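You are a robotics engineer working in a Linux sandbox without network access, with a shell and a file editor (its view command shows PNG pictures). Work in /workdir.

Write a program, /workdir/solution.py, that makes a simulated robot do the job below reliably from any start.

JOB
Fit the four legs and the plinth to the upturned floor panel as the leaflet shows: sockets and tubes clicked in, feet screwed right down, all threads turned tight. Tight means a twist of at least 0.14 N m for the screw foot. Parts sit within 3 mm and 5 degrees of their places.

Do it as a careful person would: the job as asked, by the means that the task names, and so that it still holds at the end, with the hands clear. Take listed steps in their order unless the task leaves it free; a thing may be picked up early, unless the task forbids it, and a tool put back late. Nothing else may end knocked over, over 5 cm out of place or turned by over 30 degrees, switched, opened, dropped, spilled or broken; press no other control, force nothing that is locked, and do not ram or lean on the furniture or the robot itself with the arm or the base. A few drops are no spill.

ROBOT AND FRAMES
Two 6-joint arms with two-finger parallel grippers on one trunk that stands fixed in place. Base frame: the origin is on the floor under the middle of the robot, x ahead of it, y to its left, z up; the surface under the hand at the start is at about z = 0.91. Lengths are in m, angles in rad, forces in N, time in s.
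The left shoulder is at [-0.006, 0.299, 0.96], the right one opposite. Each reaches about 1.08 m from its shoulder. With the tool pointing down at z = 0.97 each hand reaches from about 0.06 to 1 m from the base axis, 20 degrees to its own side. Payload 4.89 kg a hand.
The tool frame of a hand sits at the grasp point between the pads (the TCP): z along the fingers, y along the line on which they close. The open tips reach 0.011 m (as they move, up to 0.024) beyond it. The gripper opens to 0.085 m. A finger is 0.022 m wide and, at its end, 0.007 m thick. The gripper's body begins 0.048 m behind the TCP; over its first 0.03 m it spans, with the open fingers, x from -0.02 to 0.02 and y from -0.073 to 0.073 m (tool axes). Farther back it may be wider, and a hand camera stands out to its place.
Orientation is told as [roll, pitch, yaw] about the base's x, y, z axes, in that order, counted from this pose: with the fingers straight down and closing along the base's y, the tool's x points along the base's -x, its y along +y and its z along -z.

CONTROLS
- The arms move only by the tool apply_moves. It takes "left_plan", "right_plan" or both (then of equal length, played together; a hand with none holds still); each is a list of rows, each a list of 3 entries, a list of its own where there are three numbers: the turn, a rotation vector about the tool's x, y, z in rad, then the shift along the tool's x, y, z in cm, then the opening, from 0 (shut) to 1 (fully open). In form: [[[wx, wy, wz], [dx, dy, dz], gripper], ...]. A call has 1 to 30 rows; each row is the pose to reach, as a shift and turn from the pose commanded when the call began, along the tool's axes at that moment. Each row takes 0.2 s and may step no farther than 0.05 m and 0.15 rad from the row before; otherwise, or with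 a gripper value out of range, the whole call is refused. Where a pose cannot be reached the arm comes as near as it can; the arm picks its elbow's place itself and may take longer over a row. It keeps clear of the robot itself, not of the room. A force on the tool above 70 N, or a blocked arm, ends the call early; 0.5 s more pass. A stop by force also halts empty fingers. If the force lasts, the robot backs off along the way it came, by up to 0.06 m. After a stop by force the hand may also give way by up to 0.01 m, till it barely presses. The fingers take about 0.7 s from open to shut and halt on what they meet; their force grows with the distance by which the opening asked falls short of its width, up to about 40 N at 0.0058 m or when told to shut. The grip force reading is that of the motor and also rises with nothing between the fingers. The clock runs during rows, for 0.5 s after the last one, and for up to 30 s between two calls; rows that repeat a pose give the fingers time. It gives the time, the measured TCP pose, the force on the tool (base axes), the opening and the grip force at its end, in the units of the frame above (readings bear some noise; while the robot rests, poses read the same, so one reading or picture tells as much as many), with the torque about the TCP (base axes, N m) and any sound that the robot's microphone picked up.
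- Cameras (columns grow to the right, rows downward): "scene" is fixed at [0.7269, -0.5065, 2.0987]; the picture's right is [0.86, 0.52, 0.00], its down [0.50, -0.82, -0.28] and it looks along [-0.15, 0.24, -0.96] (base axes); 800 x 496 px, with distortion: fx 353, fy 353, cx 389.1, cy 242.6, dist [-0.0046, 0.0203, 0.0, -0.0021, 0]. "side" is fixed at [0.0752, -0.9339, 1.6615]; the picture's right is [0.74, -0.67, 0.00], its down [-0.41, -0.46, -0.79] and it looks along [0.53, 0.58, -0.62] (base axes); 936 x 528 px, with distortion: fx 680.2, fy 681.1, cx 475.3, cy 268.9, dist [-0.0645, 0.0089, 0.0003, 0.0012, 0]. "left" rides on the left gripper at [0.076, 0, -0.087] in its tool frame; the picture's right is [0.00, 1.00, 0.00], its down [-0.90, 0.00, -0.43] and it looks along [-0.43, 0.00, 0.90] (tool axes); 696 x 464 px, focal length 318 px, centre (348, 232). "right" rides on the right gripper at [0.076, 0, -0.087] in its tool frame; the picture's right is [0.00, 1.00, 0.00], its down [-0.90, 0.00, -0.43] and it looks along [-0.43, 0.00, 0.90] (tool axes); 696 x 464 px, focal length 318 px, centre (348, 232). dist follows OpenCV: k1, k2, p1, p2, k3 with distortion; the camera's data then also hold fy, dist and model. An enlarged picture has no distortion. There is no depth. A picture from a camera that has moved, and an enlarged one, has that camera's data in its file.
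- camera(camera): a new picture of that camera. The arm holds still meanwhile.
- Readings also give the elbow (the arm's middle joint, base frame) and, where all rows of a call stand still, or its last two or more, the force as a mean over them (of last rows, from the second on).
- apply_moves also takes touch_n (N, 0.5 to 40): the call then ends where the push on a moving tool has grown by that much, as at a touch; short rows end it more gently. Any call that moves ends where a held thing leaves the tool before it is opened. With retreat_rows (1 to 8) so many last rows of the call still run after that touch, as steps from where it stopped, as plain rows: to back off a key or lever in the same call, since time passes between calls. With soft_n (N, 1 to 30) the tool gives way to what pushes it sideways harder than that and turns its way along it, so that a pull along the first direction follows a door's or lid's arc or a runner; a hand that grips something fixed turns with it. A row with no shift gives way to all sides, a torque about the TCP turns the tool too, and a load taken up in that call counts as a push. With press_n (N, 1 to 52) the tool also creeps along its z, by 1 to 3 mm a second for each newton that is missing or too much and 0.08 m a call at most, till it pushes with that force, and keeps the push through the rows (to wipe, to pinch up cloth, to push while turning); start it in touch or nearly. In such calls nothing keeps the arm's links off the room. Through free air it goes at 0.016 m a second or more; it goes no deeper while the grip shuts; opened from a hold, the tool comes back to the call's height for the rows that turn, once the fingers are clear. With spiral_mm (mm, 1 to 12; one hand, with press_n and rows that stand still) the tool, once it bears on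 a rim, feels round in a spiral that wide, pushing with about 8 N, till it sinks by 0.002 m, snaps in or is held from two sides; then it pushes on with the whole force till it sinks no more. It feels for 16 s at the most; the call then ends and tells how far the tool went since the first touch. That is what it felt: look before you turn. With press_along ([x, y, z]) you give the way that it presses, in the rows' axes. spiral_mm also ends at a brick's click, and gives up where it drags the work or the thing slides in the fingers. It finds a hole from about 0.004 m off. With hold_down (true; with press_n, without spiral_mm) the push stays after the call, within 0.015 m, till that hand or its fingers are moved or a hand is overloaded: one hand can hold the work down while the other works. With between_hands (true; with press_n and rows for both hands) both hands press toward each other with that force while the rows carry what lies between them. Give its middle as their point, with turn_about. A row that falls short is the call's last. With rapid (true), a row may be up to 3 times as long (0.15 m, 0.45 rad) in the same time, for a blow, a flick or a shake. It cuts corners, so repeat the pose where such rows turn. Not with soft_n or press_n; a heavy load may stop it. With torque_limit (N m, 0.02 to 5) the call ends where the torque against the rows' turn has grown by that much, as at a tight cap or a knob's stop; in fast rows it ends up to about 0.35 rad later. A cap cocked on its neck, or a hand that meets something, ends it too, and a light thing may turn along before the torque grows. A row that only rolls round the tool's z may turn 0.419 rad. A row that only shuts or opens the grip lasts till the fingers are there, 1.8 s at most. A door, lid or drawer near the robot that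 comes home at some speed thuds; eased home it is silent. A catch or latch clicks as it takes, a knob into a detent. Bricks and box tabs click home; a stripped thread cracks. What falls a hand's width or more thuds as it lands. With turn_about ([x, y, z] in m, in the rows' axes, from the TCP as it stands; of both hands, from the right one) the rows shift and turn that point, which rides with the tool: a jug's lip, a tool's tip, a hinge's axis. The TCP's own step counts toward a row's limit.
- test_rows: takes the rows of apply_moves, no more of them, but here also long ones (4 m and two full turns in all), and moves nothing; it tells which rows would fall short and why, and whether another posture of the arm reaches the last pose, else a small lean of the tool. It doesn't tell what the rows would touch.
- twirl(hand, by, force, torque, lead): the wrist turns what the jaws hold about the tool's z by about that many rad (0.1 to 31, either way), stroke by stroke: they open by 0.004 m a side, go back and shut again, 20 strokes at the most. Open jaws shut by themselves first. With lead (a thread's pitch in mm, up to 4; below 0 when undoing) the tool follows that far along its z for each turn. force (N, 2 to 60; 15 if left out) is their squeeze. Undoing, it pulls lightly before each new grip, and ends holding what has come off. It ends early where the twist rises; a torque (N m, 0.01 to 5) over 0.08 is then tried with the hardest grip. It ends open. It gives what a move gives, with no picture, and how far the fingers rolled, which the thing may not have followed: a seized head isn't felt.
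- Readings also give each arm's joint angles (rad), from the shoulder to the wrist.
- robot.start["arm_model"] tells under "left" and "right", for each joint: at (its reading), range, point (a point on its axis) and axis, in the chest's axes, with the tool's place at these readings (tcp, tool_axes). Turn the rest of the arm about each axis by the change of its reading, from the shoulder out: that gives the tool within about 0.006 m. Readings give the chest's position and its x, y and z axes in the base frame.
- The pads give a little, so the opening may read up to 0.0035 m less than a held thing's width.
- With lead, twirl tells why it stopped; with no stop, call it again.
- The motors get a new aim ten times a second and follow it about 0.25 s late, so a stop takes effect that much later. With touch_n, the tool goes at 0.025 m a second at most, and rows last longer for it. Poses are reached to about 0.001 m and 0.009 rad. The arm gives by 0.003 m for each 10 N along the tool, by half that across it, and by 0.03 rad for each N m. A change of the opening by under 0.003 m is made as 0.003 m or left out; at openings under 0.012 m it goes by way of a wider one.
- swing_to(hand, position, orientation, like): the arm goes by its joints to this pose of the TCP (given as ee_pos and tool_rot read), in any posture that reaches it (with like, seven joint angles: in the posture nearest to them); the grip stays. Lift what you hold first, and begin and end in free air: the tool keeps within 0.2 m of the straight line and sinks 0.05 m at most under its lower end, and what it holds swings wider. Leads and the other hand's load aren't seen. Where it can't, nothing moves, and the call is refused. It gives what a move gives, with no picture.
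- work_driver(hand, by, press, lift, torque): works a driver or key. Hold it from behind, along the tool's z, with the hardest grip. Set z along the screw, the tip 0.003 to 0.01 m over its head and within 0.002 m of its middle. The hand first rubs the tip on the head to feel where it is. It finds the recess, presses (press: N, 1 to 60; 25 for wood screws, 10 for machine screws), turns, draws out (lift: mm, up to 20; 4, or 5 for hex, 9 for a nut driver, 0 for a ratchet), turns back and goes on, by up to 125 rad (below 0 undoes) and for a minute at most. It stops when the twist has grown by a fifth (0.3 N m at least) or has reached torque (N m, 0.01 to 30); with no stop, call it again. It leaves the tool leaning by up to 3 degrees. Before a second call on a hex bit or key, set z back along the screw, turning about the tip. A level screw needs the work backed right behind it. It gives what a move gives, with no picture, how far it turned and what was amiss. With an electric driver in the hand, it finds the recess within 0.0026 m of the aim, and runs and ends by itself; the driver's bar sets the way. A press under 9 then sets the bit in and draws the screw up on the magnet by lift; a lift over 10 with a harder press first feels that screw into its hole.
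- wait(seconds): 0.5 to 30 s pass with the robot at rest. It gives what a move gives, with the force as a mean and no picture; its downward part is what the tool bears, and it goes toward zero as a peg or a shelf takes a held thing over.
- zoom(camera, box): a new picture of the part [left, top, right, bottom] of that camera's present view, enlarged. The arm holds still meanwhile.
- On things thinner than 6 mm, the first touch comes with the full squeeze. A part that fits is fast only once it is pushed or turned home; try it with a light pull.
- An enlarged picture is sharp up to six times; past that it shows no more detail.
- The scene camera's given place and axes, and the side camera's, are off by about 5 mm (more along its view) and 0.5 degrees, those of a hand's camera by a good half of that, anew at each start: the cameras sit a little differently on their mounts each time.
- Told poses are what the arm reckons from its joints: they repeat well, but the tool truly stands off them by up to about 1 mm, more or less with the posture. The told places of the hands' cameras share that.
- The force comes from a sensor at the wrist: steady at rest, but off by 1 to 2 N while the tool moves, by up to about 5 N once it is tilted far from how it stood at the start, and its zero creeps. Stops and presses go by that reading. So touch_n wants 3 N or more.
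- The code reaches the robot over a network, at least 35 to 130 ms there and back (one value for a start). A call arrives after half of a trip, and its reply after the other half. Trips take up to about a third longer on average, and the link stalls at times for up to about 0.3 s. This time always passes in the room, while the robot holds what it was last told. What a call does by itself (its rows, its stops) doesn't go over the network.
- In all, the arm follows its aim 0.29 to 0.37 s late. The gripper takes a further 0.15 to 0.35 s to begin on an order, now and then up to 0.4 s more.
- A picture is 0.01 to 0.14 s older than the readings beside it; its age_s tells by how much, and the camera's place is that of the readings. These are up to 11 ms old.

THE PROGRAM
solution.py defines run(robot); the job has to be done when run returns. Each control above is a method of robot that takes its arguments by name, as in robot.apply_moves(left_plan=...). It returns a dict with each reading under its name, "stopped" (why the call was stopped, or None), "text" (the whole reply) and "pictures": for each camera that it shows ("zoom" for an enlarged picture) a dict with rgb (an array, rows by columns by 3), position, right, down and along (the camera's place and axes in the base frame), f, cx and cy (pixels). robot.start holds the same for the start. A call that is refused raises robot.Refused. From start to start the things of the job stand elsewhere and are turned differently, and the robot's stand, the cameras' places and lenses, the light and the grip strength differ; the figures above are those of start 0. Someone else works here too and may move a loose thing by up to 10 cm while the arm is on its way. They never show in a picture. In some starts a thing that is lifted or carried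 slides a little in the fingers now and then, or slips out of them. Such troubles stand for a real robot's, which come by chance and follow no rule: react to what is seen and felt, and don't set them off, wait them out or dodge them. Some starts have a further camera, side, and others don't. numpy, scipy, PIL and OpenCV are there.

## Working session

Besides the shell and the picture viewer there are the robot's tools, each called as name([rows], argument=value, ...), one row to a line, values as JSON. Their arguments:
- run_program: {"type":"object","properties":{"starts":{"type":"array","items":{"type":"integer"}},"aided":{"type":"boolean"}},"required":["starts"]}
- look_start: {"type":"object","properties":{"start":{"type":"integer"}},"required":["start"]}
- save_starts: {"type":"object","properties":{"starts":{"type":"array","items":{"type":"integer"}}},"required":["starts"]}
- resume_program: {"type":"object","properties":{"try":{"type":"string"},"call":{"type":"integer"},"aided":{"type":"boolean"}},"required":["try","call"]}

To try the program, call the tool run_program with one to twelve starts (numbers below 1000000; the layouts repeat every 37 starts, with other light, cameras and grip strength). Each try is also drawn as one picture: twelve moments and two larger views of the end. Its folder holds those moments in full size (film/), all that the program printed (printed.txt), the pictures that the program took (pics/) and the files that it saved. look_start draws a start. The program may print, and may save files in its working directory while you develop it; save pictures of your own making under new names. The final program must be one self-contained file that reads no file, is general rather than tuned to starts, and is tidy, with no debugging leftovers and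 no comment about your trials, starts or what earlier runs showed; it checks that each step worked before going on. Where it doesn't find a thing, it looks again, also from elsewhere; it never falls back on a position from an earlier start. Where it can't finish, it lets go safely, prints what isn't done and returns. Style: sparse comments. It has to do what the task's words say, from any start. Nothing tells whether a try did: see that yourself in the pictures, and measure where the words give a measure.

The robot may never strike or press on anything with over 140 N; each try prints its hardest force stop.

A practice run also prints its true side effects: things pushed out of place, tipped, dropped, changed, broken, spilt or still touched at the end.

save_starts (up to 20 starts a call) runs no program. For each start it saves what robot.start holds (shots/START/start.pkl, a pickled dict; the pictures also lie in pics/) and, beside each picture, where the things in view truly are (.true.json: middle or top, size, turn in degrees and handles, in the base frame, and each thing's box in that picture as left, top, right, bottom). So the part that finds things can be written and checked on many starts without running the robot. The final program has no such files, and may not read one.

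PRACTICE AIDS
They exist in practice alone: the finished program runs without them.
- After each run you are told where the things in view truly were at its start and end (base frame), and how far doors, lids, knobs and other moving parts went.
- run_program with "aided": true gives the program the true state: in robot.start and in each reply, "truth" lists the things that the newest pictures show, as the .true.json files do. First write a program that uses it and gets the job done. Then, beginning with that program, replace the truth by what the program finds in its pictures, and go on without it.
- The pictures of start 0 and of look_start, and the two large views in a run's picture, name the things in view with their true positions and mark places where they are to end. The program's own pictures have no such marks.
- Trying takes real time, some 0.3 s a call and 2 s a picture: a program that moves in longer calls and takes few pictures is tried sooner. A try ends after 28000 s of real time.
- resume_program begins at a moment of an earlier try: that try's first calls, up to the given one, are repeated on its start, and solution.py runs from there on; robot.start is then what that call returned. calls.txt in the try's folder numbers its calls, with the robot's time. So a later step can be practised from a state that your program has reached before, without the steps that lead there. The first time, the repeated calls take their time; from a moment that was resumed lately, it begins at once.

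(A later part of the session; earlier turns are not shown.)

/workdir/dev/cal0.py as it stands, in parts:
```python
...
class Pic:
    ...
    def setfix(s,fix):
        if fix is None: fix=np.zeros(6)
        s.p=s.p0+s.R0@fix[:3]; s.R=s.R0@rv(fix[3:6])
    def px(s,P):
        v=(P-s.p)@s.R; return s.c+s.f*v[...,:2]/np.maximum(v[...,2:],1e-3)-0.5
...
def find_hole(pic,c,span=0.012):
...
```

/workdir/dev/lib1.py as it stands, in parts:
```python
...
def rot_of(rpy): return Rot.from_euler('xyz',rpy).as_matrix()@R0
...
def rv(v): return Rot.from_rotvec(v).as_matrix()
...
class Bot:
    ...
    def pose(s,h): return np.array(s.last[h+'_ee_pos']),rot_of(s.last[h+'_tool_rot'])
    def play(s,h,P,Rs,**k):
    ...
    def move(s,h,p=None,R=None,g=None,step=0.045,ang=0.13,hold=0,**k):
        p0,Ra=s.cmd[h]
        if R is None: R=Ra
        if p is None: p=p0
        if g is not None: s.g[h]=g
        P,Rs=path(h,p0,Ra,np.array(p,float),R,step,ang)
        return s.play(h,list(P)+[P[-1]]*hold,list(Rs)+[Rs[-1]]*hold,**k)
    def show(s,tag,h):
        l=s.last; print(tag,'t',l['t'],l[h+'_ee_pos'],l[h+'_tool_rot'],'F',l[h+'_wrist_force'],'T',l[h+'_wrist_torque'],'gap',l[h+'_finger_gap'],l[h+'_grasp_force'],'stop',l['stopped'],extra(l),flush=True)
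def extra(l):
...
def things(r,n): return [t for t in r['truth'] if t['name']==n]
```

run_program(starts=[9,2,6], aided=true)

```text
start 9: the program ran to its end; ended at 69 s after 39 calls; force stops 0; side effects: none; picture: runs/006_start9/film.png
truly, at the start (base frame, m): unit floor panel middle [0.639, -0.1, 0.928], turned -90.0 degrees; plinth board middle [0.889, -0.06, 0.991], turned -88.0 degrees; leg socket middle [0.481, 0.179, 0.94], turned -41.0 degrees; leg socket middle [0.507, 0.315, 0.931], turned -44.0 degrees; leg socket middle [0.475, -0.36, 0.94], turned -136.0 degrees; leg socket middle [0.533, -0.514, 0.931], turned -128.0 degrees; leg tube middle [0.605, 0.166, 0.935], turned 56.0 degrees; leg tube middle [0.7, 0.241, 0.935], turned -51.0 degrees; leg tube middle [0.608, -0.423, 0.976], turned -48.0 degrees; leg tube middle [0.643, -0.503, 0.934], turned -90.0 degrees; screw foot middle [0.676, 0.13, 0.944], turned -44.0 degrees; screw foot middle [0.629, 0.242, 0.944], turned 98.0 degrees; screw foot middle [0.761, -0.36, 0.945], turned -90.0 degrees; screw foot middle [0.681, -0.414, 0.944], turned 108.0 degrees; leg parts board middle [0.639, -0.1, 0.925], turned -90.0 degrees
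truly, at the end (base frame, m): unit floor panel middle [0.639, -0.1, 0.928], turned -90.0 degrees; plinth board middle [0.889, -0.06, 0.991], turned -88.0 degrees; leg socket middle [0.481, 0.179, 0.94], turned -41.0 degrees; leg socket middle [0.507, 0.315, 0.931], turned -44.0 degrees; leg socket middle [0.475, -0.36, 0.94], turned -136.0 degrees; leg socket middle [0.533, -0.514, 0.931], turned -128.0 degrees; leg tube middle [0.605, 0.166, 0.935], turned 56.0 degrees; leg tube middle [0.7, 0.241, 0.935], turned -51.0 degrees; leg tube middle [0.608, -0.423, 0.976], turned -48.0 degrees; leg tube middle [0.643, -0.503, 0.934], turned -90.0 degrees; screw foot middle [0.676, 0.13, 0.944], turned -44.0 degrees; screw foot middle [0.629, 0.242, 0.944], turned 98.0 degrees; screw foot middle [0.761, -0.36, 0.945], turned -90.0 degrees; screw foot middle [0.681, -0.414, 0.944], turned 108.0 degrees
real 50.97427153587341

start 2: the program ran to its end; ended at 70 s after 39 calls; force stops 0; side effects: none; picture: runs/006_start2/film.png
truly, at the start (base frame, m): unit floor panel middle [0.739, -0.05, 0.928], turned -90.0 degrees; plinth board middle [0.967, -0.037, 0.991], turned -90.0 degrees; leg socket middle [0.708, 0.21, 0.941], turned 66.0 degrees; leg socket middle [0.59, 0.312, 0.941], turned -36.0 degrees; leg socket middle [0.59, -0.286, 0.941], turned 174.0 degrees; leg socket middle [0.591, -0.458, 0.931], turned 63.0 degrees; leg tube middle [0.812, 0.195, 0.976], turned -152.0 degrees; leg tube middle [0.792, 0.274, 0.935], turned -35.0 degrees; leg tube middle [0.784, -0.299, 0.935], turned 27.0 degrees; leg tube middle [0.762, -0.434, 0.935], turned 56.0 degrees; screw foot middle [0.919, 0.228, 0.935], turned 133.0 degrees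; screw foot middle [0.799, 0.364, 0.935], turned -92.0 degrees; screw foot middle [0.862, -0.31, 0.945], turned -90.0 degrees; screw foot middle [0.84, -0.475, 0.929], turned 170.0 degrees; leg parts board middle [0.739, -0.05, 0.925], turned -90.0 degrees
truly, at the end (base frame, m): unit floor panel middle [0.739, -0.05, 0.928], turned -90.0 degrees; plinth board middle [0.967, -0.037, 0.991], turned -90.0 degrees; leg socket middle [0.708, 0.21, 0.941], turned 66.0 degrees; leg socket middle [0.59, 0.312, 0.941], turned -36.0 degrees; leg socket middle [0.59, -0.286, 0.941], turned 174.0 degrees; leg socket middle [0.591, -0.458, 0.931], turned 63.0 degrees; leg tube middle [0.812, 0.195, 0.976], turned -152.0 degrees; leg tube middle [0.792, 0.274, 0.935], turned -35.0 degrees; leg tube middle [0.784, -0.299, 0.935], turned 27.0 degrees; leg tube middle [0.762, -0.434, 0.935], turned 56.0 degrees; screw foot middle [0.919, 0.228, 0.935], turned 133.0 degrees; screw foot middle [0.799, 0.364, 0.935], turned -92.0 degrees; screw foot middle [0.862, -0.31, 0.945], turned -90.0 degrees; screw foot middle [0.84, -0.475, 0.929], turned 170.0 degrees
real 51.49367690086365

start 6: the program ran to its end; ended at 72 s after 39 calls; force stops 0; side effects: none; picture: runs/006_start6/film.png
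truly, at the start (base frame, m): unit floor panel middle [0.639, 0.0, 0.928], turned -90.0 degrees; plinth board middle [0.933, 0.015, 0.991], turned 86.0 degrees; leg socket middle [0.542, 0.26, 0.947], turned -90.0 degrees; leg socket middle [0.519, 0.418, 0.932], turned 24.0 degrees; leg socket middle [0.582, -0.246, 0.941], turned -60.0 degrees; leg socket middle [0.512, -0.413, 0.932], turned -39.0 degrees; leg tube middle [0.62, 0.26, 0.976], turned -120.0 degrees; leg tube middle [0.615, 0.337, 0.935], turned 21.0 degrees; leg tube middle [0.685, -0.346, 0.935], turned 63.0 degrees; leg tube middle [0.648, -0.408, 0.934], turned -90.0 degrees; screw foot middle [0.83, 0.289, 0.929], turned -94.0 degrees; screw foot middle [0.724, 0.361, 0.945], turned 127.0 degrees; screw foot middle [0.804, -0.315, 0.944], turned -5.0 degrees; screw foot middle [0.73, -0.414, 0.935], turned 28.0 degrees; leg parts board middle [0.639, 0.0, 0.925], turned -90.0 degrees
truly, at the end (base frame, m): unit floor panel middle [0.639, 0.0, 0.928], turned -90.0 degrees; plinth board middle [0.933, 0.015, 0.991], turned 86.0 degrees; leg socket middle [0.542, 0.26, 0.947], turned -90.0 degrees; leg socket middle [0.519, 0.418, 0.932], turned 24.0 degrees; leg socket middle [0.582, -0.246, 0.941], turned -60.0 degrees; leg socket middle [0.512, -0.413, 0.932], turned -39.0 degrees; leg tube middle [0.62, 0.26, 0.976], turned -120.0 degrees; leg tube middle [0.615, 0.337, 0.935], turned 21.0 degrees; leg tube middle [0.685, -0.346, 0.935], turned 63.0 degrees; leg tube middle [0.648, -0.408, 0.934], turned -90.0 degrees; screw foot middle [0.83, 0.289, 0.929], turned -94.0 degrees; screw foot middle [0.724, 0.361, 0.945], turned 127.0 degrees; screw foot middle [0.804, -0.315, 0.944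], turned -5.0 degrees; screw foot middle [0.73, -0.414, 0.935], turned 28.0 degrees
real 52.015334606170654
```

```bash
cd /workdir; cat > dev/t_cal.py <<'E'
exec(open('/workdir/dev/lib1.py').read()); exec(open('/workdir/dev/cal0.py').read())
import sys,glob
np.set_printoptions(precision=2,suppress=True,linewidth=150)
HO=np.array([[-.103,-.128,0],[-.103,.128,0],[.045,-.128,0],[.045,.128,0]])
for f in sorted(glob.glob('runs/006*/cal.pkl')):
    S=pickle.load(open(f,'rb')); pa=things(S[0],'unit floor panel')[0]; pc=np.array(pa['centre']); pc[2]=0.937
    print(f,pa['centre'],pa['yaw'])
    print(' cmd-meas',np.array([np.r_[(s['cmd'][0]-s['pose'][0])*1e3,1e3*Rot.from_matrix(s['cmd'][1]@s['pose'][1].T).as_rotvec()] for s in S]).round(1)[::3].tolist())
    for h in ('left','right'):
        obs=[]; rad=[]
        for s in S:
            if s['h']!=h: continue
            p=Pic(s['pic'])
            for i in range(4):
                r=find_hole(p,pc+HO[i])
                if r: obs.append((p,i,p.px(r[0]))); rad.append(r[1])
        def res(x):
            H=pc+HO+np.c_[x[6:14].reshape(4,2),np.full(4,x[14])]; o=[]
            for p,i,u in obs:
                p.setfix(x[:6]); o.append(p.px(H[i])-u)
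            return np.r_[np.concatenate(o),x[:3]/0.003*0.3,x[3:6]/0.006*0.3]
        r=least_squares(res,np.zeros(15),x_scale=1e-3,loss='soft_l1',f_scale=0.5)
        cov=np.linalg.inv(r.jac.T@r.jac)*np.mean(r.fun**2)
        print(' ',h,len(obs),'rad',np.mean(rad).round(5),'rms px',np.sqrt(np.mean(r.fun**2)).round(2),'fix',r.x[:6]*1e3,'sd',np.sqrt(np.diag(cov))[:6]*1e3,'\n     holes',((HO[:,:2]+r.x[6:14].reshape(4,2))*1e3).round(1).tolist(),'dz',(r.x[14]*1e3).round(2))
E
python3 dev/t_cal.py
```

```text
runs/006_start2/cal.pkl [0.739, -0.05, 0.928] -90.0
 cmd-meas [[0.2, 1.1, 0.1, -5.0, 1.0, 2.2], [0.6, 0.2, 0.3, -2.1, 0.6, -1.1], [0.4, 1.3, 0.2, 1.4, 0.9, -0.6], [0.0, 0.8, 0.1, -5.0, 0.0, 1.8], [0.2, 0.4, -0.2, 1.9, 0.9, -1.3], [0.2, 0.6, -0.5, -0.0, 2.2, -0.0]]
  left 25 rad 0.00727 rms px 0.47 fix [ 0.75  1.63  3.03 -0.52 -1.01  0.79] sd [0.75 0.7  1.69 2.13 2.6  4.77] 
     holes [[-106.9, -130.1], [-106.9, 131.7], [43.8, -129.8], [44.1, 131.6]] dz 0.33
  right 25 rad 0.00743 rms px 0.21 fix [ 1.48 -3.11 -3.95  3.51 -1.98  6.71] sd [0.32 0.22 0.69 0.67 1.08 1.8 ] 
     holes [[-106.9, -131.0], [-106.2, 130.7], [44.0, -131.3], [44.8, 130.4]] dz 0.83
runs/006_start6/cal.pkl [0.639, 0.0, 0.928] -90.0
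 cmd-meas [[-0.0, -1.2, -0.6, 2.0, -0.0, -0.1], [0.3, -0.1, -0.2, -2.0, -2.2, -3.0], [0.1, -1.3, -0.3, -3.6, 0.1, -2.7], [-0.2, -0.8, 0.2, 2.0, 0.0, -3.2], [-0.1, -0.1, -0.1, -1.9, 2.9, 1.3], [0.6, -0.2, -0.2, -0.0, 2.2, -2.0]]
  left 25 rad 0.00732 rms px 0.16 fix [ 2.88  0.15 -3.51  2.26 -3.5  -0.32] sd [0.24 0.17 0.43 0.53 0.79 1.31] 
     holes [[-105.3, -130.1], [-105.1, 130.6], [45.1, -130.2], [45.3, 130.5]] dz 0.67
  right 25 rad 0.00727 rms px 0.19 fix [-0.64 -0.17 -2.56  3.02 -1.96 -4.08] sd [0.28 0.21 0.51 0.64 0.93 1.65] 
     holes [[-105.1, -130.7], [-104.6, 129.2], [45.2, -131.0], [45.2, 129.0]] dz 0.05
runs/006_start9/cal.pkl [0.639, -0.1, 0.928] -90.0
 cmd-meas [[0.7, 0.0, -0.3, -2.0, -2.0, 0.1], [-0.5, -0.2, 0.2, -2.3, 3.4, -2.1], [-0.2, -0.2, -0.2, 4.1, -0.1, 2.2], [0.2, -0.0, 0.1, 1.0, -5.0, -3.0], [0.1, -0.2, -0.3, 1.9, 0.9, -1.3], [-0.2, 0.1, 0.1, -0.0, 6.2, -0.0]]
  left 23 rad 0.00781 rms px 0.15 fix [-1.52  2.37  4.92 -1.02  2.71  0.92] sd [0.21 0.18 0.51 0.52 0.75 1.2 ] 
     holes [[-106.1, -131.6], [-106.2, 130.1], [45.2, -131.5], [44.7, 130.5]] dz 0.34
  right 24 rad 0.00759 rms px 0.21 fix [ 2.22  1.52 -1.69  2.47  1.05 -4.46] sd [0.31 0.23 0.57 0.7  1.09 1.92] 
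     holes [[-105.3, -130.0], [-105.1, 129.8], [44.9, -130.0], [44.8, 129.8]] dz -0.2
```

```bash
cd /workdir; cat > dev/e5.py <<'E'
def run(robot):
    b=Bot(robot); h='right'; V=rot_of([0,0,0])
    def tr(n,c):
        r=robot.camera(camera='scene'); t=min(things(r,n),key=lambda t:np.linalg.norm(np.array(t['centre'])-c)); print('   truth',t['centre'],t['yaw'],t['tilt'],'panel',things(r,'unit floor panel')[0]['centre'])
    b.move('left',[0.45,0.5,1.22],g=1)
    H=np.array([0.5335,-0.230,0.937])
    b.move(h,[0.475,-0.36,1.05],V,g=0.75); b.move(h,[0.475,-0.36,0.962]); b.move(h,g=0); b.show('grip',h)
    b.move(h,[0.475,-0.36,1.02]); b.move(h,H+[0.002,0,0.08]); b.move(h,H+[0.002,0,0.048]); b.show('above',h)
    b.move(h,H+[0.002,0,0.02],step=0.004,touch_n=4); b.show('touch',h)
    b.move(h,hold=2,press_n=15,spiral_mm=4); b.show('spiral',h)
    for f in (20,30,40,50):
        b.move(h,hold=5,press_n=f); b.show('press%d'%f,h)
    b.move(h,b.pose(h)[0]+[0,0,0.012],step=0.002,touch_n=4); b.show('pull',h)
    b.move(h,b.pose(h)[0],g=0.75); b.move(h,H+[0,0,0.2]); tr('leg socket',H)
    T=np.array([0.608,-0.423,1.033])
    b.move(h,T+[0,0,0.1],g=0.6); b.move(h,T+[0,0,-0.005]); b.move(h,g=0); b.show('grip',h)
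    b.move(h,T+[0,0,0.09]); b.show('up',h); b.move(h,[H[0]+0.002,H[1],1.12]); b.move(h,[H[0]+0.002,H[1],1.086]); b.show('above',h)
    b.move(h,[H[0]+0.002,H[1],1.04],step=0.004,touch_n=4); b.show('touch',h)
    b.move(h,hold=2,press_n=12,spiral_mm=4); b.show('spiral',h)
    for f in (20,30,40,50):
        b.move(h,hold=5,press_n=f); b.show('press%d'%f,h)
    b.move(h,b.pose(h)[0]+[0,0,0.012],step=0.002,touch_n=4); b.show('pull',h)
    b.move(h,b.pose(h)[0],g=0.75); b.move(h,H+[0,0,0.25]); tr('leg tube',H)
    robot.camera(camera=h)
    F=np.array([0.761,-0.36,0.971])
    b.move(h,F+[0,0,0.15],g=0.9); b.move(h,F+[0,0,0.002]); b.move(h,g=0); b.show('grip',h)
    b.move(h,F+[0,0,0.17]); b.move(h,[H[0],H[1],1.14]);  b.move(h,[H[0],H[1],1.12]); b.show('above',h)
    b.move(h,[H[0],H[1],1.08],step=0.003,touch_n=4); b.show('touch',h)
    b.move(h,b.pose(h)[0],g=0.75); b.show('open',h); tr('screw foot',H+[0,0,0.1])
    for i in range(3):
        b.last=robot.twirl(hand=h,by=15,force=15,torque=0.2,lead=3); b.show('twirl',h); tr('screw foot',H+[0,0,0.1])
    b.cmd[h]=b.pose(h); b.move(h,H+[0,0,0.3],g=1); robot.camera(camera=h)
E
cat dev/lib1.py dev/e5.py > solution.py
```

```text
(no output)
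```

run_program(starts=[9], aided=true)

```text
start 9: the program ran to its end; ended at 108 s after 51 calls; force stops 0; side effects: none; picture: runs/007_start9/film.png
truly, at the start (base frame, m): unit floor panel middle [0.639, -0.1, 0.928], turned -90.0 degrees; plinth board middle [0.889, -0.06, 0.991], turned -88.0 degrees; leg socket middle [0.481, 0.179, 0.94], turned -41.0 degrees; leg socket middle [0.507, 0.315, 0.931], turned -44.0 degrees; leg socket middle [0.475, -0.36, 0.94], turned -136.0 degrees; leg socket middle [0.533, -0.514, 0.931], turned -128.0 degrees; leg tube middle [0.605, 0.166, 0.935], turned 56.0 degrees; leg tube middle [0.7, 0.241, 0.935], turned -51.0 degrees; leg tube middle [0.608, -0.423, 0.976], turned -48.0 degrees; leg tube middle [0.643, -0.503, 0.934], turned -90.0 degrees; screw foot middle [0.676, 0.13, 0.944], turned -44.0 degrees; screw foot middle [0.629, 0.242, 0.944], turned 98.0 degrees; screw foot middle [0.761, -0.36, 0.945], turned -90.0 degrees; screw foot middle [0.681, -0.414, 0.944], turned 108.0 degrees; leg parts board middle [0.639, -0.1, 0.925], turned -90.0 degrees
truly, at the end (base frame, m): unit floor panel middle [0.598, -0.17, 0.939], turned -84.0 degrees; plinth board middle [0.889, -0.06, 0.991], turned -88.0 degrees; leg socket middle [0.481, 0.179, 0.94], turned -41.0 degrees; leg socket middle [0.507, 0.315, 0.931], turned -44.0 degrees; leg socket middle [0.508, -0.31, 0.965], turned -129.0 degrees; leg socket middle [0.533, -0.514, 0.932], turned -128.0 degrees; leg tube middle [0.605, 0.166, 0.935], turned -2.0 degrees; leg tube middle [0.7, 0.241, 0.935], turned 17.0 degrees; leg tube middle [0.589, -0.495, 0.935], turned -16.0 degrees; leg tube middle [0.651, -0.514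, 0.933], turned -90.0 degrees; screw foot middle [0.676, 0.13, 0.944], turned -44.0 degrees; screw foot middle [0.63, 0.242, 0.944], turned 98.0 degrees; screw foot middle [0.496, -0.13, 0.97], turned 128.0 degrees; screw foot middle [0.681, -0.414, 0.944], turned 108.0 degrees; leg parts board middle [0.639, -0.1, 0.925], turned -90.0 degrees
[-0.03, -0.12, 0.0] gap 0.0 30.1 stop None []
press30 t 68.4 [0.5321, -0.235, 0.967] [-0.012, -0.002, -0.006] F [1.8, -1.8, 30.7] T [-0.04, 0.04, -0.01] gap 0.0 30.0 stop None []
press40 t 70.3 [0.5321, -0.235, 0.967] [-0.014, -0.002, -0.005] F [-0.2, -2.2, 39.6] T [-0.06, 0.08, -0.01] gap 0.0 30.1 stop None []
press50 t 72.2 [0.5321, -0.235, 0.9669] [-0.014, -0.004, -0.005] F [-1.8, -2.8, 49.7] T [-0.04, 0.18, -0.01] gap 0.0 30.6 stop None []
pull t 74.7 [0.5322, -0.235, 0.9672] [-0.012, 0.0, -0.005] F [-0.4, 0.2, 2.3] T [0.04, 0.0, -0.02] gap 0.0 30.0 stop stopped in row 7 (right hand): the force on the tool changed by as much as was asked; the commanded pose now lies on the row's line, as far along as the tool got ["stopped in row 7 (right hand): the force on the tool changed by as much as was asked; the commanded pose now lies on the row's line, as far along as the tool got"]
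   truth [0.585, -0.358, 0.976] -62.0 0 panel [0.606, -0.135, 1.055]
grip t 89.0 [0.761, -0.3586, 0.9809] [-0.001, -0.007, 0.0] F [-1.7, 2.1, 15.1] T [0.49, -0.01, 0.02] gap 0.0488 39.7 stop None []
above t 93.5 [0.5326, -0.2292, 1.1195] [-0.014, -0.001, -0.004] F [-0.3, -0.7, 0.7] T [0.11, -0.03, 0.0] gap 0.0488 39.2 stop None []
touch t 97.0 [0.5334, -0.2297, 1.0793] [-0.014, -0.001, -0.004] F [-0.3, -0.3, 0.2] T [0.06, -0.05, 0.01] gap 0.0488 39.3 stop None []
open t 98.3 [0.5334, -0.2298, 1.0793] [-0.014, -0.001, -0.004] F [-0.5, -0.3, 0.8] T [0.05, -0.09, 0.0] gap 0.0637 0.1 stop None []
   truth [0.496, -0.13, 0.97] 128.0 177 panel [0.598, -0.17, 0.939]
twirl t 101.5 [0.5331, -0.2293, 1.0788] [-0.014, -0.001, -0.004] F [-0.5, -0.1, 0.5] T [0.02, -0.08, 0.0] gap 0.0 30.9 stop the jaws are shut, and hold nothing ['fingers rolled: 0.0', 'strokes: 0', 'stopped: the jaws are shut, and hold nothing']
   truth [0.496, -0.13, 0.97] 128.0 177 panel [0.598, -0.17, 0.939]
twirl t 103.8 [0.533, -0.2293, 1.0788] [-0.014, -0.001, -0.004] F [-0.5, -0.1, 0.6] T [0.03, -0.08, 0.0] gap 0.0 31.3 stop the jaws are shut, and hold nothing ['fingers rolled: 0.0', 'strokes: 0', 'stopped: the jaws are shut, and hold nothing']
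   truth [0.496, -0.13, 0.97] 128.0 177 panel [0.598, -0.17, 0.939]
twirl t 106.1 [0.5331, -0.2293, 1.0788] [-0.014, -0.001, -0.004] F [-0.7, 0.1, 0.7] T [0.01, -0.1, 0.0] gap 0.0 31.1 stop the jaws are shut, and hold nothing ['fingers rolled: 0.0', 'strokes: 0', 'stopped: the jaws are shut, and hold nothing']
   truth [0.496, -0.13, 0.97] 128.0 177 panel [0.598, -0.17, 0.939]
```

```bash
cd /workdir; cat runs/007_start9/printed.txt | head -24
```

```text
grip t 7.6 [0.4746, -0.3596, 0.9621] [0.0, 0.0, 0.0] F [0.1, 0.2, 0.6] T [-0.03, 0.03, 0.0] gap 0.0429 39.7 stop None []
above t 11.2 [0.5357, -0.2297, 0.9844] [-0.002, -0.002, 0.0] F [-0.5, -0.1, 0.4] T [0.01, -0.09, -0.01] gap 0.0429 39.8 stop None []
touch t 12.5 [0.5357, -0.2296, 0.9799] [-0.002, -0.003, 0.0] F [0.1, 0.0, 1.3] T [0.03, -0.01, 0.0] gap 0.0429 39.9 stop stopped in row 4 (right hand): the force on the tool changed by as much as was asked; the commanded pose now lies on the row's line, as far along as the tool got ["stopped in row 4 (right hand): the force on the tool changed by as much as was asked; the commanded pose now lies on the row's line, as far along as the tool got"]
spiral t 17.1 [0.5337, -0.2293, 0.9701] [-0.005, 0.006, 0.0] F [-1.0, -0.2, 2.0] T [0.0, -0.1, -0.01] gap 0.0429 39.3 stop stopped in row 3 (right hand): it sank and bears again, or is held from two sides; the commanded pose is now the measured one ['the right tool went since the first touch: [-0.002, 0.0002, -0.0097]', 'stopped in row 3 (right hand): it sank and bears again, or is held from two sides; the commanded pose is now the measured one']
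press20 t 19.0 [0.5338, -0.2294, 0.9699] [-0.005, 0.002, 0.0] F [-4.7, -1.3, 19.5] T [0.0, -0.04, -0.01] gap 0.0429 39.3 stop None []
press30 t 20.9 [0.5341, -0.2293, 0.9693] [-0.007, -0.002, 0.0] F [-6.3, -1.6, 28.1] T [-0.04, 0.01, 0.0] gap 0.0429 40.2 stop None []
press40 t 22.8 [0.534, -0.2296, 0.9652] [-0.002, -0.002, 0.002] F [-7.8, -3.0, 39.1] T [0.12, 0.1, 0.04] gap 0.0429 39.6 stop None ['heard: snap']
press50 t 24.8 [0.534, -0.2296, 0.9652] [-0.002, -0.002, 0.002] F [-9.9, -3.4, 50.6] T [0.13, 0.21, 0.06] gap 0.0429 39.9 stop None []
pull t 26.9 [0.5341, -0.2296, 0.9652] [-0.002, -0.002, 0.002] F [-4.6, -1.6, 22.8] T [0.1, -0.04, 0.05] gap 0.0429 40.3 stop None []
   truth [0.534, -0.23, 0.948] -136.0 0 panel [0.639, -0.1, 0.928]
grip t 35.2 [0.6078, -0.4228, 1.0277] [-0.007, 0.01, 0.004] F [-0.2, 0.0, 1.0] T [-0.01, -0.04, 0.0] gap 0.0323 39.7 stop None []
up t 36.5 [0.6079, -0.4231, 1.1231] [-0.007, 0.01, 0.004] F [0.1, 0.1, -0.2] T [0.01, 0.02, -0.02] gap 0.0323 40.0 stop None []
above t 39.1 [0.5354, -0.2295, 1.086] [-0.013, 0.01, -0.005] F [-0.8, -0.2, 0.3] T [0.05, -0.11, 0.0] gap 0.0 32.2 stop None []
touch t 42.2 [0.5357, -0.2295, 1.0402] [-0.011, 0.01, -0.005] F [-0.3, -0.2, 0.8] T [0.04, -0.06, -0.01] gap 0.0 31.6 stop None []
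spiral t 64.5 [0.5324, -0.2352, 0.9672] [-0.012, 0.0, -0.006] F [6.9, -1.7, 7.4] T [-0.05, -0.15, -0.01] gap 0.0 29.8 stop None ['the right tool went since the first touch: [-0.0027, -0.0045, 0.0]']
press20 t 66.5 [0.5322, -0.2351, 0.9671] [-0.012, -0.002, -0.006] F [3.9, -1.0, 18.7] T [-0.03, -0.12, 0.0] gap 0.0 30.1 stop None []
press30 t 68.4 [0.5321, -0.235, 0.967] [-0.012, -0.002, -0.006] F [1.8, -1.8, 30.7] T [-0.04, 0.04, -0.01] gap 0.0 30.0 stop None []
press40 t 70.3 [0.5321, -0.235, 0.967] [-0.014, -0.002, -0.005] F [-0.2, -2.2, 39.6] T [-0.06, 0.08, -0.01] gap 0.0 30.1 stop None []
press50 t 72.2 [0.5321, -0.235, 0.9669] [-0.014, -0.004, -0.005] F [-1.8, -2.8, 49.7] T [-0.04, 0.18, -0.01] gap 0.0 30.6 stop None []
pull t 74.7 [0.5322, -0.235, 0.9672] [-0.012, 0.0, -0.005] F [-0.4, 0.2, 2.3] T [0.04, 0.0, -0.02] gap 0.0 30.0 stop stopped in row 7 (right hand): the force on the tool changed by as much as was asked; the commanded pose now lies on the row's line, as far along as the tool got ["stopped in row 7 (right hand): the force on the tool changed by as much as was asked; the commanded pose now lies on the row's line, as far along as the tool got"]
   truth [0.585, -0.358, 0.976] -62.0 0 panel [0.606, -0.135, 1.055]
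grip t 89.0 [0.761, -0.3586, 0.9809] [-0.001, -0.007, 0.0] F [-1.7, 2.1, 15.1] T [0.49, -0.01, 0.02] gap 0.0488 39.7 stop None []
above t 93.5 [0.5326, -0.2292, 1.1195] [-0.014, -0.001, -0.004] F [-0.3, -0.7, 0.7] T [0.11, -0.03, 0.0] gap 0.0488 39.2 stop None []
touch t 97.0 [0.5334, -0.2297, 1.0793] [-0.014, -0.001, -0.004] F [-0.3, -0.3, 0.2] T [0.06, -0.05, 0.01] gap 0.0488 39.3 stop None []
```

```bash
cd /workdir; sed -i "s/'stop',l\['stopped'\],extra(l)/extra(l)/" dev/lib1.py; cat > dev/e5.py <<'E'
def run(robot):
    b=Bot(robot); h='left'; V=rot_of([0,0,0])
    def tr(n,c):
        r=robot.camera(camera='side'); t=min(things(r,n),key=lambda t:np.linalg.norm(np.array(t['centre'])-c)); print('   truth',t['centre'],t['yaw'],t['tilt'],'panel',things(r,'unit floor panel')[0]['centre'])
    def unload():
        F=np.array(b.last[h+'_wrist_force']); b.cmd[h]=(b.pose(h)[0]-[0,0,0.0003*F[2]],b.pose(h)[1]); b.move(h,b.pose(h)[0]); b.show('unload',h)
    b.move('right',[0.45,-0.5,1.22],g=1)
    H=np.array([0.5335,0.130,0.937]); S=np.array([0.542,0.26,0.969])
    b.move(h,S+[0,0,0.1],V,g=0.75); b.move(h,S+[0,0,0.0]); b.move(h,g=0); b.show('grip',h)
    b.move(h,S+[0,0,0.05]); b.move(h,H+[0,0,0.08]); b.move(h,H+[0,0,0.048]); b.show('above',h)
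    b.move(h,H+[0,0,0.02],step=0.004,touch_n=4); b.show('touch',h)
    b.move(h,hold=2,press_n=45,spiral_mm=4); b.show('spiral',h)
    unload()
    b.move(h,b.pose(h)[0]+[0,0,0.012],step=0.002,touch_n=4); b.show('pull',h)
    b.move(h,b.pose(h)[0],g=0.75); b.move(h,H+[0,0,0.2]); tr('leg socket',H)
    T=np.array([0.62,0.26,1.033])
    b.move(h,T+[0,0,0.1],g=0.6); b.move(h,T+[0,0,-0.005]); b.move(h,g=0); b.show('grip',h)
    b.move(h,T+[0,0,0.07]); b.show('up',h); b.move(h,[H[0]+0.002,H[1],1.10]); b.show('over',h); b.move(h,[H[0]+0.002,H[1],1.086]); b.show('above',h)
    b.move(h,[H[0]+0.002,H[1],1.04],step=0.004,touch_n=4); b.show('touch',h)
    b.move(h,hold=2,press_n=10,spiral_mm=4); b.show('spiral',h)
    for f in (15,20,30,40,50):
        b.move(h,hold=5,press_n=f); b.show('press%d'%f,h)
    unload()
    b.move(h,b.pose(h)[0]+[0,0,0.012],step=0.002,touch_n=4); b.show('pull',h)
    b.move(h,b.pose(h)[0],g=0.75); b.move(h,H+[0,0,0.25]); tr('leg tube',H)
    robot.camera(camera=h)
    F=np.array([0.724,0.361,0.971])
    b.move(h,F+[0,0,0.15],g=0.9); b.move(h,F+[0,0,0.006]); b.move(h,g=0); b.show('grip',h)
    b.move(h,F+[0,0,0.17]); b.move(h,[H[0],H[1],1.14]);  b.move(h,[H[0],H[1],1.125]); b.show('above',h)
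    b.move(h,[H[0],H[1],1.08],step=0.003,touch_n=4); b.show('touch',h)
    b.move(h,b.pose(h)[0],g=0.75); b.show('open',h); tr('screw foot',H+[0,0,0.1])
    for i in range(5):
        b.last=robot.twirl(hand=h,by=10,force=15,torque=0.2,lead=3); b.show('twirl',h); tr('screw foot',H+[0,0,0.1])
    b.cmd[h]=b.pose(h); b.move(h,H+[0,0,0.3],g=1); robot.camera(camera=h)
E
cat dev/lib1.py dev/e5.py > solution.py
```

```text
(no output)
```

run_program(starts=[6], aided=true)

```text
start 6: the program ran to its end; ended at 188 s after 54 calls; force stops 0; side effects: none; picture: runs/008_start6/film.png
truly, at the start (base frame, m): unit floor panel middle [0.639, 0.0, 0.928], turned -90.0 degrees; plinth board middle [0.933, 0.015, 0.991], turned 86.0 degrees; leg socket middle [0.542, 0.26, 0.947], turned -90.0 degrees; leg socket middle [0.519, 0.418, 0.932], turned 24.0 degrees; leg socket middle [0.582, -0.246, 0.941], turned -60.0 degrees; leg socket middle [0.512, -0.413, 0.932], turned -39.0 degrees; leg tube middle [0.62, 0.26, 0.976], turned -120.0 degrees; leg tube middle [0.615, 0.337, 0.935], turned 21.0 degrees; leg tube middle [0.685, -0.346, 0.935], turned 63.0 degrees; leg tube middle [0.648, -0.408, 0.934], turned -90.0 degrees; screw foot middle [0.83, 0.289, 0.929], turned -94.0 degrees; screw foot middle [0.724, 0.361, 0.945], turned 127.0 degrees; screw foot middle [0.804, -0.315, 0.944], turned -5.0 degrees; screw foot middle [0.73, -0.414, 0.935], turned 28.0 degrees; leg parts board middle [0.639, 0.0, 0.925], turned -90.0 degrees
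truly, at the end (base frame, m): unit floor panel middle [0.638, -0.003, 0.928], turned -91.0 degrees; plinth board middle [0.933, 0.015, 0.991], turned 86.0 degrees; leg socket middle [0.535, 0.129, 0.948], turned -89.0 degrees; leg socket middle [0.519, 0.418, 0.932], turned 24.0 degrees; leg socket middle [0.582, -0.246, 0.941], turned -60.0 degrees; leg socket middle [0.512, -0.413, 0.932], turned -39.0 degrees; leg tube middle [0.535, 0.129, 1.0], turned -121.0 degrees; leg tube middle [0.615, 0.337, 0.935], turned 171.0 degrees; leg tube middle [0.685, -0.346, 0.935], turned -90.0 degrees; leg tube middle [0.648, -0.409, 0.933], turned -90.0 degrees; screw foot middle [0.83, 0.289, 0.929], turned -94.0 degrees; screw foot middle [0.535, 0.129, 1.062], turned 135.0 degrees; screw foot middle [0.804, -0.315, 0.944], turned -5.0 degrees; screw foot middle [0.73, -0.414, 0.935], turned 28.0 degrees; leg parts board middle [0.639, 0.0, 0.925], turned -90.0 degrees
 gap 0.0317 38.4 []
unload t 72.6 [0.5353, 0.1278, 1.0284] [-0.007, -0.013, -0.002] F [-0.6, -3.8, 9.8] T [-0.22, -0.24, 0.01] gap 0.0317 38.8 []
pull t 74.0 [0.5349, 0.1279, 1.0285] [-0.007, -0.016, -0.002] F [-0.5, -3.3, 0.0] T [-0.01, -0.15, 0.02] gap 0.0317 38.9 ["stopped in row 4 (left hand): the force on the tool changed by as much as was asked; the commanded pose now lies on the row's line, as far along as the tool got"]
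   truth [0.534, 0.127, 1.0] -120.0 0 panel [0.638, -0.004, 0.928]
grip t 82.8 [0.722, 0.3636, 0.9755] [0.0, -0.003, 0.005] F [-0.2, 0.1, 0.1] T [0.01, -0.02, 0.01] gap 0.0485 38.8 []
above t 87.2 [0.5347, 0.1307, 1.1244] [0.002, -0.002, 0.002] F [-0.1, 0.0, -0.2] T [0.0, -0.01, 0.01] gap 0.0485 38.6 []
touch t 89.0 [0.5345, 0.1302, 1.1122] [0.002, 0.0, 0.002] F [-0.8, -0.5, -0.2] T [-0.04, 0.02, 0.0] gap 0.0485 38.0 ["stopped in row 6 (left hand): the force on the tool changed by as much as was asked; the commanded pose now lies on the row's line, as far along as the tool got"]
open t 90.2 [0.5354, 0.1307, 1.1123] [0.002, 0.0, 0.002] F [-0.5, -0.1, 0.0] T [0.02, -0.07, 0.01] gap 0.0641 0.0 []
   truth [0.534, 0.127, 1.071] 128.0 0 panel [0.638, -0.004, 0.928]
twirl t 133.0 [0.534, 0.1296, 1.1094] [0.012, -0.007, -0.574] F [0.1, -0.1, -0.3] T [0.03, 0.02, 0.01] gap 0.0713 0.1 ['fingers rolled: 10.001', 'strokes: 5']
   truth [0.534, 0.129, 1.066] -86.0 0 panel [0.638, -0.002, 0.928]
twirl t 179.6 [0.5297, 0.1298, 1.1115] [0.017, 0.005, -1.951] F [-0.1, 0.5, 0.5] T [-0.06, -0.06, 0.0] gap 0.0 31.2 ['fingers rolled: 7.819', 'strokes: 4', 'stopped: the grip shut on nothing']
   truth [0.535, 0.129, 1.062] 135.0 0 panel [0.639, -0.003, 0.928]
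twirl t 181.8 [0.5297, 0.1298, 1.1115] [0.017, 0.005, -1.951] F [-0.1, 0.3, 0.4] T [-0.03, -0.06, 0.0] gap 0.0 31.3 ['fingers rolled: 0.0', 'strokes: 0', 'stopped: the jaws are shut, and hold nothing']
   truth [0.535, 0.129, 1.062] 135.0 0 panel [0.639, -0.003, 0.928]
twirl t 184.1 [0.5297, 0.1298, 1.1115] [0.017, 0.005, -1.951] F [-0.3, 0.5, 0.5] T [-0.05, -0.09, 0.0] gap 0.0 31.8 ['fingers rolled: 0.0', 'strokes: 0', 'stopped: the jaws are shut, and hold nothing']
   truth [0.535, 0.129, 1.062] 135.0 0 panel [0.639, -0.003, 0.928]
twirl t 186.3 [0.5297, 0.1298, 1.1115] [0.017, 0.005, -1.951] F [0.0, 0.2, 0.3] T [-0.01, -0.05, 0.0] gap 0.0 31.0 ['fingers rolled: 0.0', 'strokes: 0', 'stopped: the jaws are shut, and hold nothing']
   truth [0.535, 0.129, 1.062] 135.0 0 panel [0.638, -0.003, 0.928]
```

```bash
cd /workdir; cat runs/008_start6/printed.txt | head -24 | cut -c1-330
```

```text
grip t 7.0 [0.5422, 0.2602, 0.9689] [0.0, 0.0, 0.0] F [-0.2, -0.2, 0.3] T [0.05, -0.03, 0.0] gap 0.0415 37.9 []
above t 10.2 [0.533, 0.1298, 0.9854] [0.0, -0.002, 0.0] F [-0.2, 0.2, -0.1] T [-0.03, -0.01, 0.0] gap 0.0415 38.6 []
touch t 12.0 [0.5337, 0.1301, 0.9704] [0.0, 0.0, 0.0] F [0.0, 0.1, 0.9] T [-0.02, -0.05, 0.0] gap 0.0415 38.9 ["stopped in row 6 (left hand): the force on the tool changed by as much as was asked; the commanded pose now lies on the row's line, as far along as the tool got"]
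spiral t 29.2 [0.5344, 0.13, 0.9702] [0.003, -0.003, -0.005] F [-0.1, 4.3, 9.3] T [-0.02, 0.04, 0.0] gap 0.0415 38.1 ['the left tool went since the first touch: [0.0005, 0.0, 0.0]']
unload t 30.1 [0.5344, 0.1299, 0.9703] [0.005, -0.003, -0.005] F [0.5, 4.0, 2.7] T [0.02, -0.03, 0.01] gap 0.0415 38.9 []
pull t 32.2 [0.5334, 0.1278, 0.9816] [0.002, -0.002, 0.003] F [-0.1, 0.7, -0.6] T [-0.11, -0.03, -0.01] gap 0.0415 38.5 []
   truth [0.533, 0.13, 0.949] -88.0 0 panel [0.637, -0.002, 0.928]
grip t 39.3 [0.6189, 0.2591, 1.0269] [0.002, -0.002, 0.003] F [-0.1, -0.3, -0.3] T [0.07, -0.01, -0.01] gap 0.0317 39.0 []
up t 40.3 [0.6185, 0.2591, 1.1017] [0.002, -0.002, 0.003] F [-0.3, 0.0, -1.0] T [0.0, -0.03, 0.0] gap 0.0317 39.0 []
over t 41.8 [0.5349, 0.1287, 1.0994] [0.002, -0.002, 0.003] F [-0.2, 0.7, -0.5] T [-0.09, -0.03, 0.0] gap 0.0317 38.9 []
above t 42.6 [0.5349, 0.1283, 1.0854] [0.002, -0.004, 0.003] F [-0.4, 0.5, -0.2] T [-0.07, -0.05, 0.01] gap 0.0317 38.9 []
touch t 45.3 [0.5342, 0.129, 1.0534] [0.002, 0.003, 0.004] F [-1.5, 0.3, 0.4] T [-0.03, 0.03, 0.0] gap 0.0317 38.8 ["stopped in row 10 (left hand): the force on the tool changed by as much as was asked; the commanded pose now lies on the row's line, as far along as the tool got"]
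spiral t 62.5 [0.5342, 0.1287, 1.053] [-0.005, -0.007, 0.018] F [-0.7, -1.5, 7.4] T [-0.15, 0.02, 0.0] gap 0.0317 38.9 ['the left tool went since the first touch: [-0.0001, 0.0004, -0.0001]']
press15 t 64.4 [0.5342, 0.1284, 1.0529] [-0.003, -0.008, 0.0] F [-1.4, -1.5, 13.5] T [-0.15, -0.03, 0.0] gap 0.0317 38.5 []
press20 t 66.2 [0.5345, 0.1283, 1.0528] [-0.003, -0.008, 0.0] F [-2.6, -1.1, 19.5] T [-0.18, -0.01, 0.0] gap 0.0317 38.1 []
press30 t 68.1 [0.5332, 0.1278, 1.0508] [-0.002, -0.01, 0.0] F [-10.1, -2.0, 27.1] T [-0.02, 0.02, 0.01] gap 0.0317 38.5 ['heard: snap, snap']
press40 t 69.9 [0.5332, 0.1278, 1.0507] [-0.002, -0.012, 0.0] F [-10.5, -1.2, 39.7] T [0.01, 0.17, 0.0] gap 0.0317 38.8 []
press50 t 71.8 [0.5353, 0.1278, 1.0284] [-0.007, -0.013, -0.002] F [-2.2, -2.5, 29.6] T [-0.14, 0.0, 0.0] gap 0.0317 38.4 []
unload t 72.6 [0.5353, 0.1278, 1.0284] [-0.007, -0.013, -0.002] F [-0.6, -3.8, 9.8] T [-0.22, -0.24, 0.01] gap 0.0317 38.8 []
pull t 74.0 [0.5349, 0.1279, 1.0285] [-0.007, -0.016, -0.002] F [-0.5, -3.3, 0.0] T [-0.01, -0.15, 0.02] gap 0.0317 38.9 ["stopped in row 4 (left hand): the force on the tool changed by as much as was asked; the commanded pose now lies on the row's line, as far along as the tool got"]
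   truth [0.534, 0.127, 1.0] -120.0 0 panel [0.638, -0.004, 0.928]
grip t 82.8 [0.722, 0.3636, 0.9755] [0.0, -0.003, 0.005] F [-0.2, 0.1, 0.1] T [0.01, -0.02, 0.01] gap 0.0485 38.8 []
above t 87.2 [0.5347, 0.1307, 1.1244] [0.002, -0.002, 0.002] F [-0.1, 0.0, -0.2] T [0.0, -0.01, 0.01] gap 0.0485 38.6 []
touch t 89.0 [0.5345, 0.1302, 1.1122] [0.002, 0.0, 0.002] F [-0.8, -0.5, -0.2] T [-0.04, 0.02, 0.0] gap 0.0485 38.0 ["stopped in row 6 (left hand): the force on the tool changed by as much as was asked; the commanded pose now lies on the row's line, as far along as the tool got"]
```

```bash
cd /workdir; grep -n twirl runs/008_start6/calls.txt | head -1; cat > dev/e6.py <<'E'
def run(robot):
    b=Bot(robot); h='left'; V=rot_of([0,0,0]); H=np.array([0.534,0.127,0.937])
    def tr(n,c):
        r=robot.camera(camera='side'); t=min(things(r,n),key=lambda t:np.linalg.norm(np.array(t['centre'])-c)); print('   truth',t['centre'],t['yaw'],t['tilt'],'panel',things(r,'unit floor panel')[0]['centre'],things(r,'unit floor panel')[0]['yaw'])
    b.move(h,[H[0],H[1],1.099],g=0.75)
    def spin(a,dz,**k):
        p,R=b.cmd[h]; n=int(np.ceil(abs(a)/k.pop('rate',0.4))); t=np.arange(1,n+1)/n
        b.play(h,[p+R[:,2]*dz*x for x in t],[R@rv(EZ*a*x) for x in t],**k)
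    q=b.last[h+'_joint angles'][6]; print(b.last['text'].split('\n')[-3])
    spin(-2.7+q,0); b.show('back',h); print(b.last[h+'_joint angles'])
    for i in range(3):
        b.move(h,g=0); b.show('shut',h)
        spin(2.7,0.003*2.7/6.28,torque_limit=0.12); b.show('turn',h)
        spin(2.7,0.003*2.7/6.28,torque_limit=0.12); b.show('turn',h); tr('screw foot',H+[0,0,0.1])
        b.move(h,g=0.72); spin(-5.4,0); b.show('back',h)
    spin(2,0)
    for i in range(2):
        b.last=robot.twirl(hand=h,by=10,force=15,torque=0.2,lead=3); b.show('twirl',h); tr('screw foot',H+[0,0,0.1])
    b.cmd[h]=b.pose(h); b.s=0; b.g[h]=0.75
    b.move(h,g=0); b.show('shut',h)
    for i in range(10):
        spin(0.04,0,hold=0) if 0 else spin(0.04,0); b.show('turn',h)
    tr('screw foot',H+[0,0,0.1])
    b.move(h,g=0.75);b.move(h,H+[0,0,0.3],g=1); robot.camera(camera=h)
E
cat dev/lib1.py dev/e6.py > solution.py
```

```text
43:43 133.0 s twirl
```

resume_program(try="008_start6", call=41, aided=true)

```text
start 6: the program ran to its end; ended at 173 s after 43 calls; force stops 0; side effects: none; picture: runs/009_start6/film.png
truly, at the start (base frame, m): unit floor panel middle [0.639, 0.0, 0.928], turned -90.0 degrees; plinth board middle [0.933, 0.015, 0.991], turned 86.0 degrees; leg socket middle [0.542, 0.26, 0.947], turned -90.0 degrees; leg socket middle [0.519, 0.418, 0.932], turned 24.0 degrees; leg socket middle [0.582, -0.246, 0.941], turned -60.0 degrees; leg socket middle [0.512, -0.413, 0.932], turned -39.0 degrees; leg tube middle [0.62, 0.26, 0.976], turned -120.0 degrees; leg tube middle [0.615, 0.337, 0.935], turned 21.0 degrees; leg tube middle [0.685, -0.346, 0.935], turned 63.0 degrees; leg tube middle [0.648, -0.408, 0.934], turned -90.0 degrees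; screw foot middle [0.83, 0.289, 0.929], turned -94.0 degrees; screw foot middle [0.724, 0.361, 0.945], turned 127.0 degrees; screw foot middle [0.804, -0.315, 0.944], turned -5.0 degrees; screw foot middle [0.73, -0.414, 0.935], turned 28.0 degrees; leg parts board middle [0.639, 0.0, 0.925], turned -90.0 degrees
truly, at the end (base frame, m): unit floor panel middle [0.638, -0.004, 0.928], turned -91.0 degrees; plinth board middle [0.933, 0.015, 0.991], turned 86.0 degrees; leg socket middle [0.534, 0.128, 0.948], turned -95.0 degrees; leg socket middle [0.519, 0.418, 0.932], turned 24.0 degrees; leg socket middle [0.582, -0.246, 0.941], turned -60.0 degrees; leg socket middle [0.512, -0.413, 0.932], turned -39.0 degrees; leg tube middle [0.534, 0.128, 1.0], turned -151.0 degrees; leg tube middle [0.615, 0.337, 0.935], turned 171.0 degrees; leg tube middle [0.685, -0.346, 0.935], turned -90.0 degrees; leg tube middle [0.648, -0.409, 0.933], turned -90.0 degrees; screw foot middle [0.83, 0.289, 0.929], turned -94.0 degrees; screw foot middle [0.534, 0.128, 1.062], turned 102.0 degrees; screw foot middle [0.804, -0.315, 0.944], turned -5.0 degrees; screw foot middle [0.73, -0.414, 0.935], turned 28.0 degrees; leg parts board middle [0.639, 0.0, 0.925], turned -90.0 degrees
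 0.1, 0.1] T [0.01, -0.1, 0.01] gap 0.0487 38.5 []
turn t 120.0 [0.534, 0.1276, 1.0927] [0.002, 0.0, -0.316] F [0.9, 0.4, -0.1] T [0.06, -0.13, 0.03] gap 0.0487 38.5 []
turn t 122.0 [0.5334, 0.1274, 1.0916] [0.0, 0.0, -3.012] F [-0.6, 0.2, 0.0] T [0.04, -0.05, 0.03] gap 0.0487 38.7 []
   truth [0.534, 0.127, 1.063] -81.0 0 panel [0.638, -0.004, 0.928] -91.0
back t 127.6 [0.5334, 0.1276, 1.0916] [0.0, -0.002, 2.391] F [-0.5, 0.1, -0.1] T [0.0, -0.06, 0.0] gap 0.0612 0.0 []
twirl t 146.1 [0.5338, 0.1279, 1.0916] [0.0, -0.002, -1.227] F [-0.5, 0.2, 0.0] T [-0.03, -0.07, -0.01] gap 0.0701 0.1 ['fingers rolled: 2.409', 'strokes: 3', 'stopped: the twist at the wrist rose to the torque asked for']
   truth [0.534, 0.128, 1.062] 130.0 0 panel [0.638, -0.004, 0.928] -91.0
twirl t 159.3 [0.5339, 0.1279, 1.0921] [-0.002, -0.002, -1.295] F [-0.4, 0.0, -0.3] T [0.01, -0.04, 0.0] gap 0.0713 0.1 ['fingers rolled: 0.017', 'strokes: 2', 'stopped: the twist at the wrist rose to the torque asked for']
   truth [0.534, 0.128, 1.062] 125.0 0 panel [0.638, -0.004, 0.928] -91.0
shut t 161.5 [0.5341, 0.1279, 1.092] [-0.002, -0.002, -1.295] F [-0.2, 0.0, -0.1] T [0.0, -0.03, 0.0] gap 0.0487 38.6 []
turn t 162.4 [0.5341, 0.1279, 1.092] [-0.002, -0.002, -1.332] F [-0.3, 0.2, 0.1] T [-0.03, -0.03, 0.07] gap 0.0487 38.2 []
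turn t 163.2 [0.5341, 0.1279, 1.092] [-0.002, -0.002, -1.37] F [-0.3, 0.2, -0.3] T [-0.03, -0.04, 0.07] gap 0.0487 39.1 []
turn t 164.1 [0.5341, 0.1279, 1.092] [-0.002, -0.002, -1.41] F [-0.4, -0.1, 0.1] T [0.01, -0.05, 0.06] gap 0.0487 38.8 []
turn t 164.9 [0.5341, 0.1279, 1.0919] [-0.002, -0.002, -1.449] F [0.1, 0.3, 0.2] T [-0.04, 0.01, 0.05] gap 0.0487 38.7 []
turn t 165.8 [0.5341, 0.1279, 1.0919] [-0.002, -0.002, -1.487] F [-0.2, 0.2, 0.1] T [-0.03, -0.02, 0.08] gap 0.0487 38.9 []
turn t 166.6 [0.5342, 0.1279, 1.0919] [-0.002, -0.002, -1.529] F [0.0, 0.0, 0.3] T [-0.01, 0.02, 0.06] gap 0.0487 38.9 []
turn t 167.5 [0.5342, 0.1279, 1.0919] [-0.002, -0.002, -1.569] F [-0.5, 0.4, -0.4] T [-0.06, -0.06, 0.07] gap 0.0487 38.6 []
turn t 168.4 [0.5342, 0.1279, 1.0919] [-0.002, -0.002, -1.609] F [-0.5, -0.1, 0.0] T [0.01, -0.05, 0.07] gap 0.0487 39.2 []
turn t 169.2 [0.5342, 0.1279, 1.0919] [-0.002, -0.002, -1.648] F [-0.1, 0.7, -0.3] T [-0.1, -0.01, 0.07] gap 0.0487 38.7 []
turn t 170.1 [0.5342, 0.1279, 1.0919] [-0.002, -0.002, -1.688] F [-0.5, 0.4, 0.0] T [-0.05, -0.07, 0.07] gap 0.0487 38.4 []
   truth [0.534, 0.128, 1.062] 102.0 0 panel [0.638, -0.004, 0.928] -91.0
```

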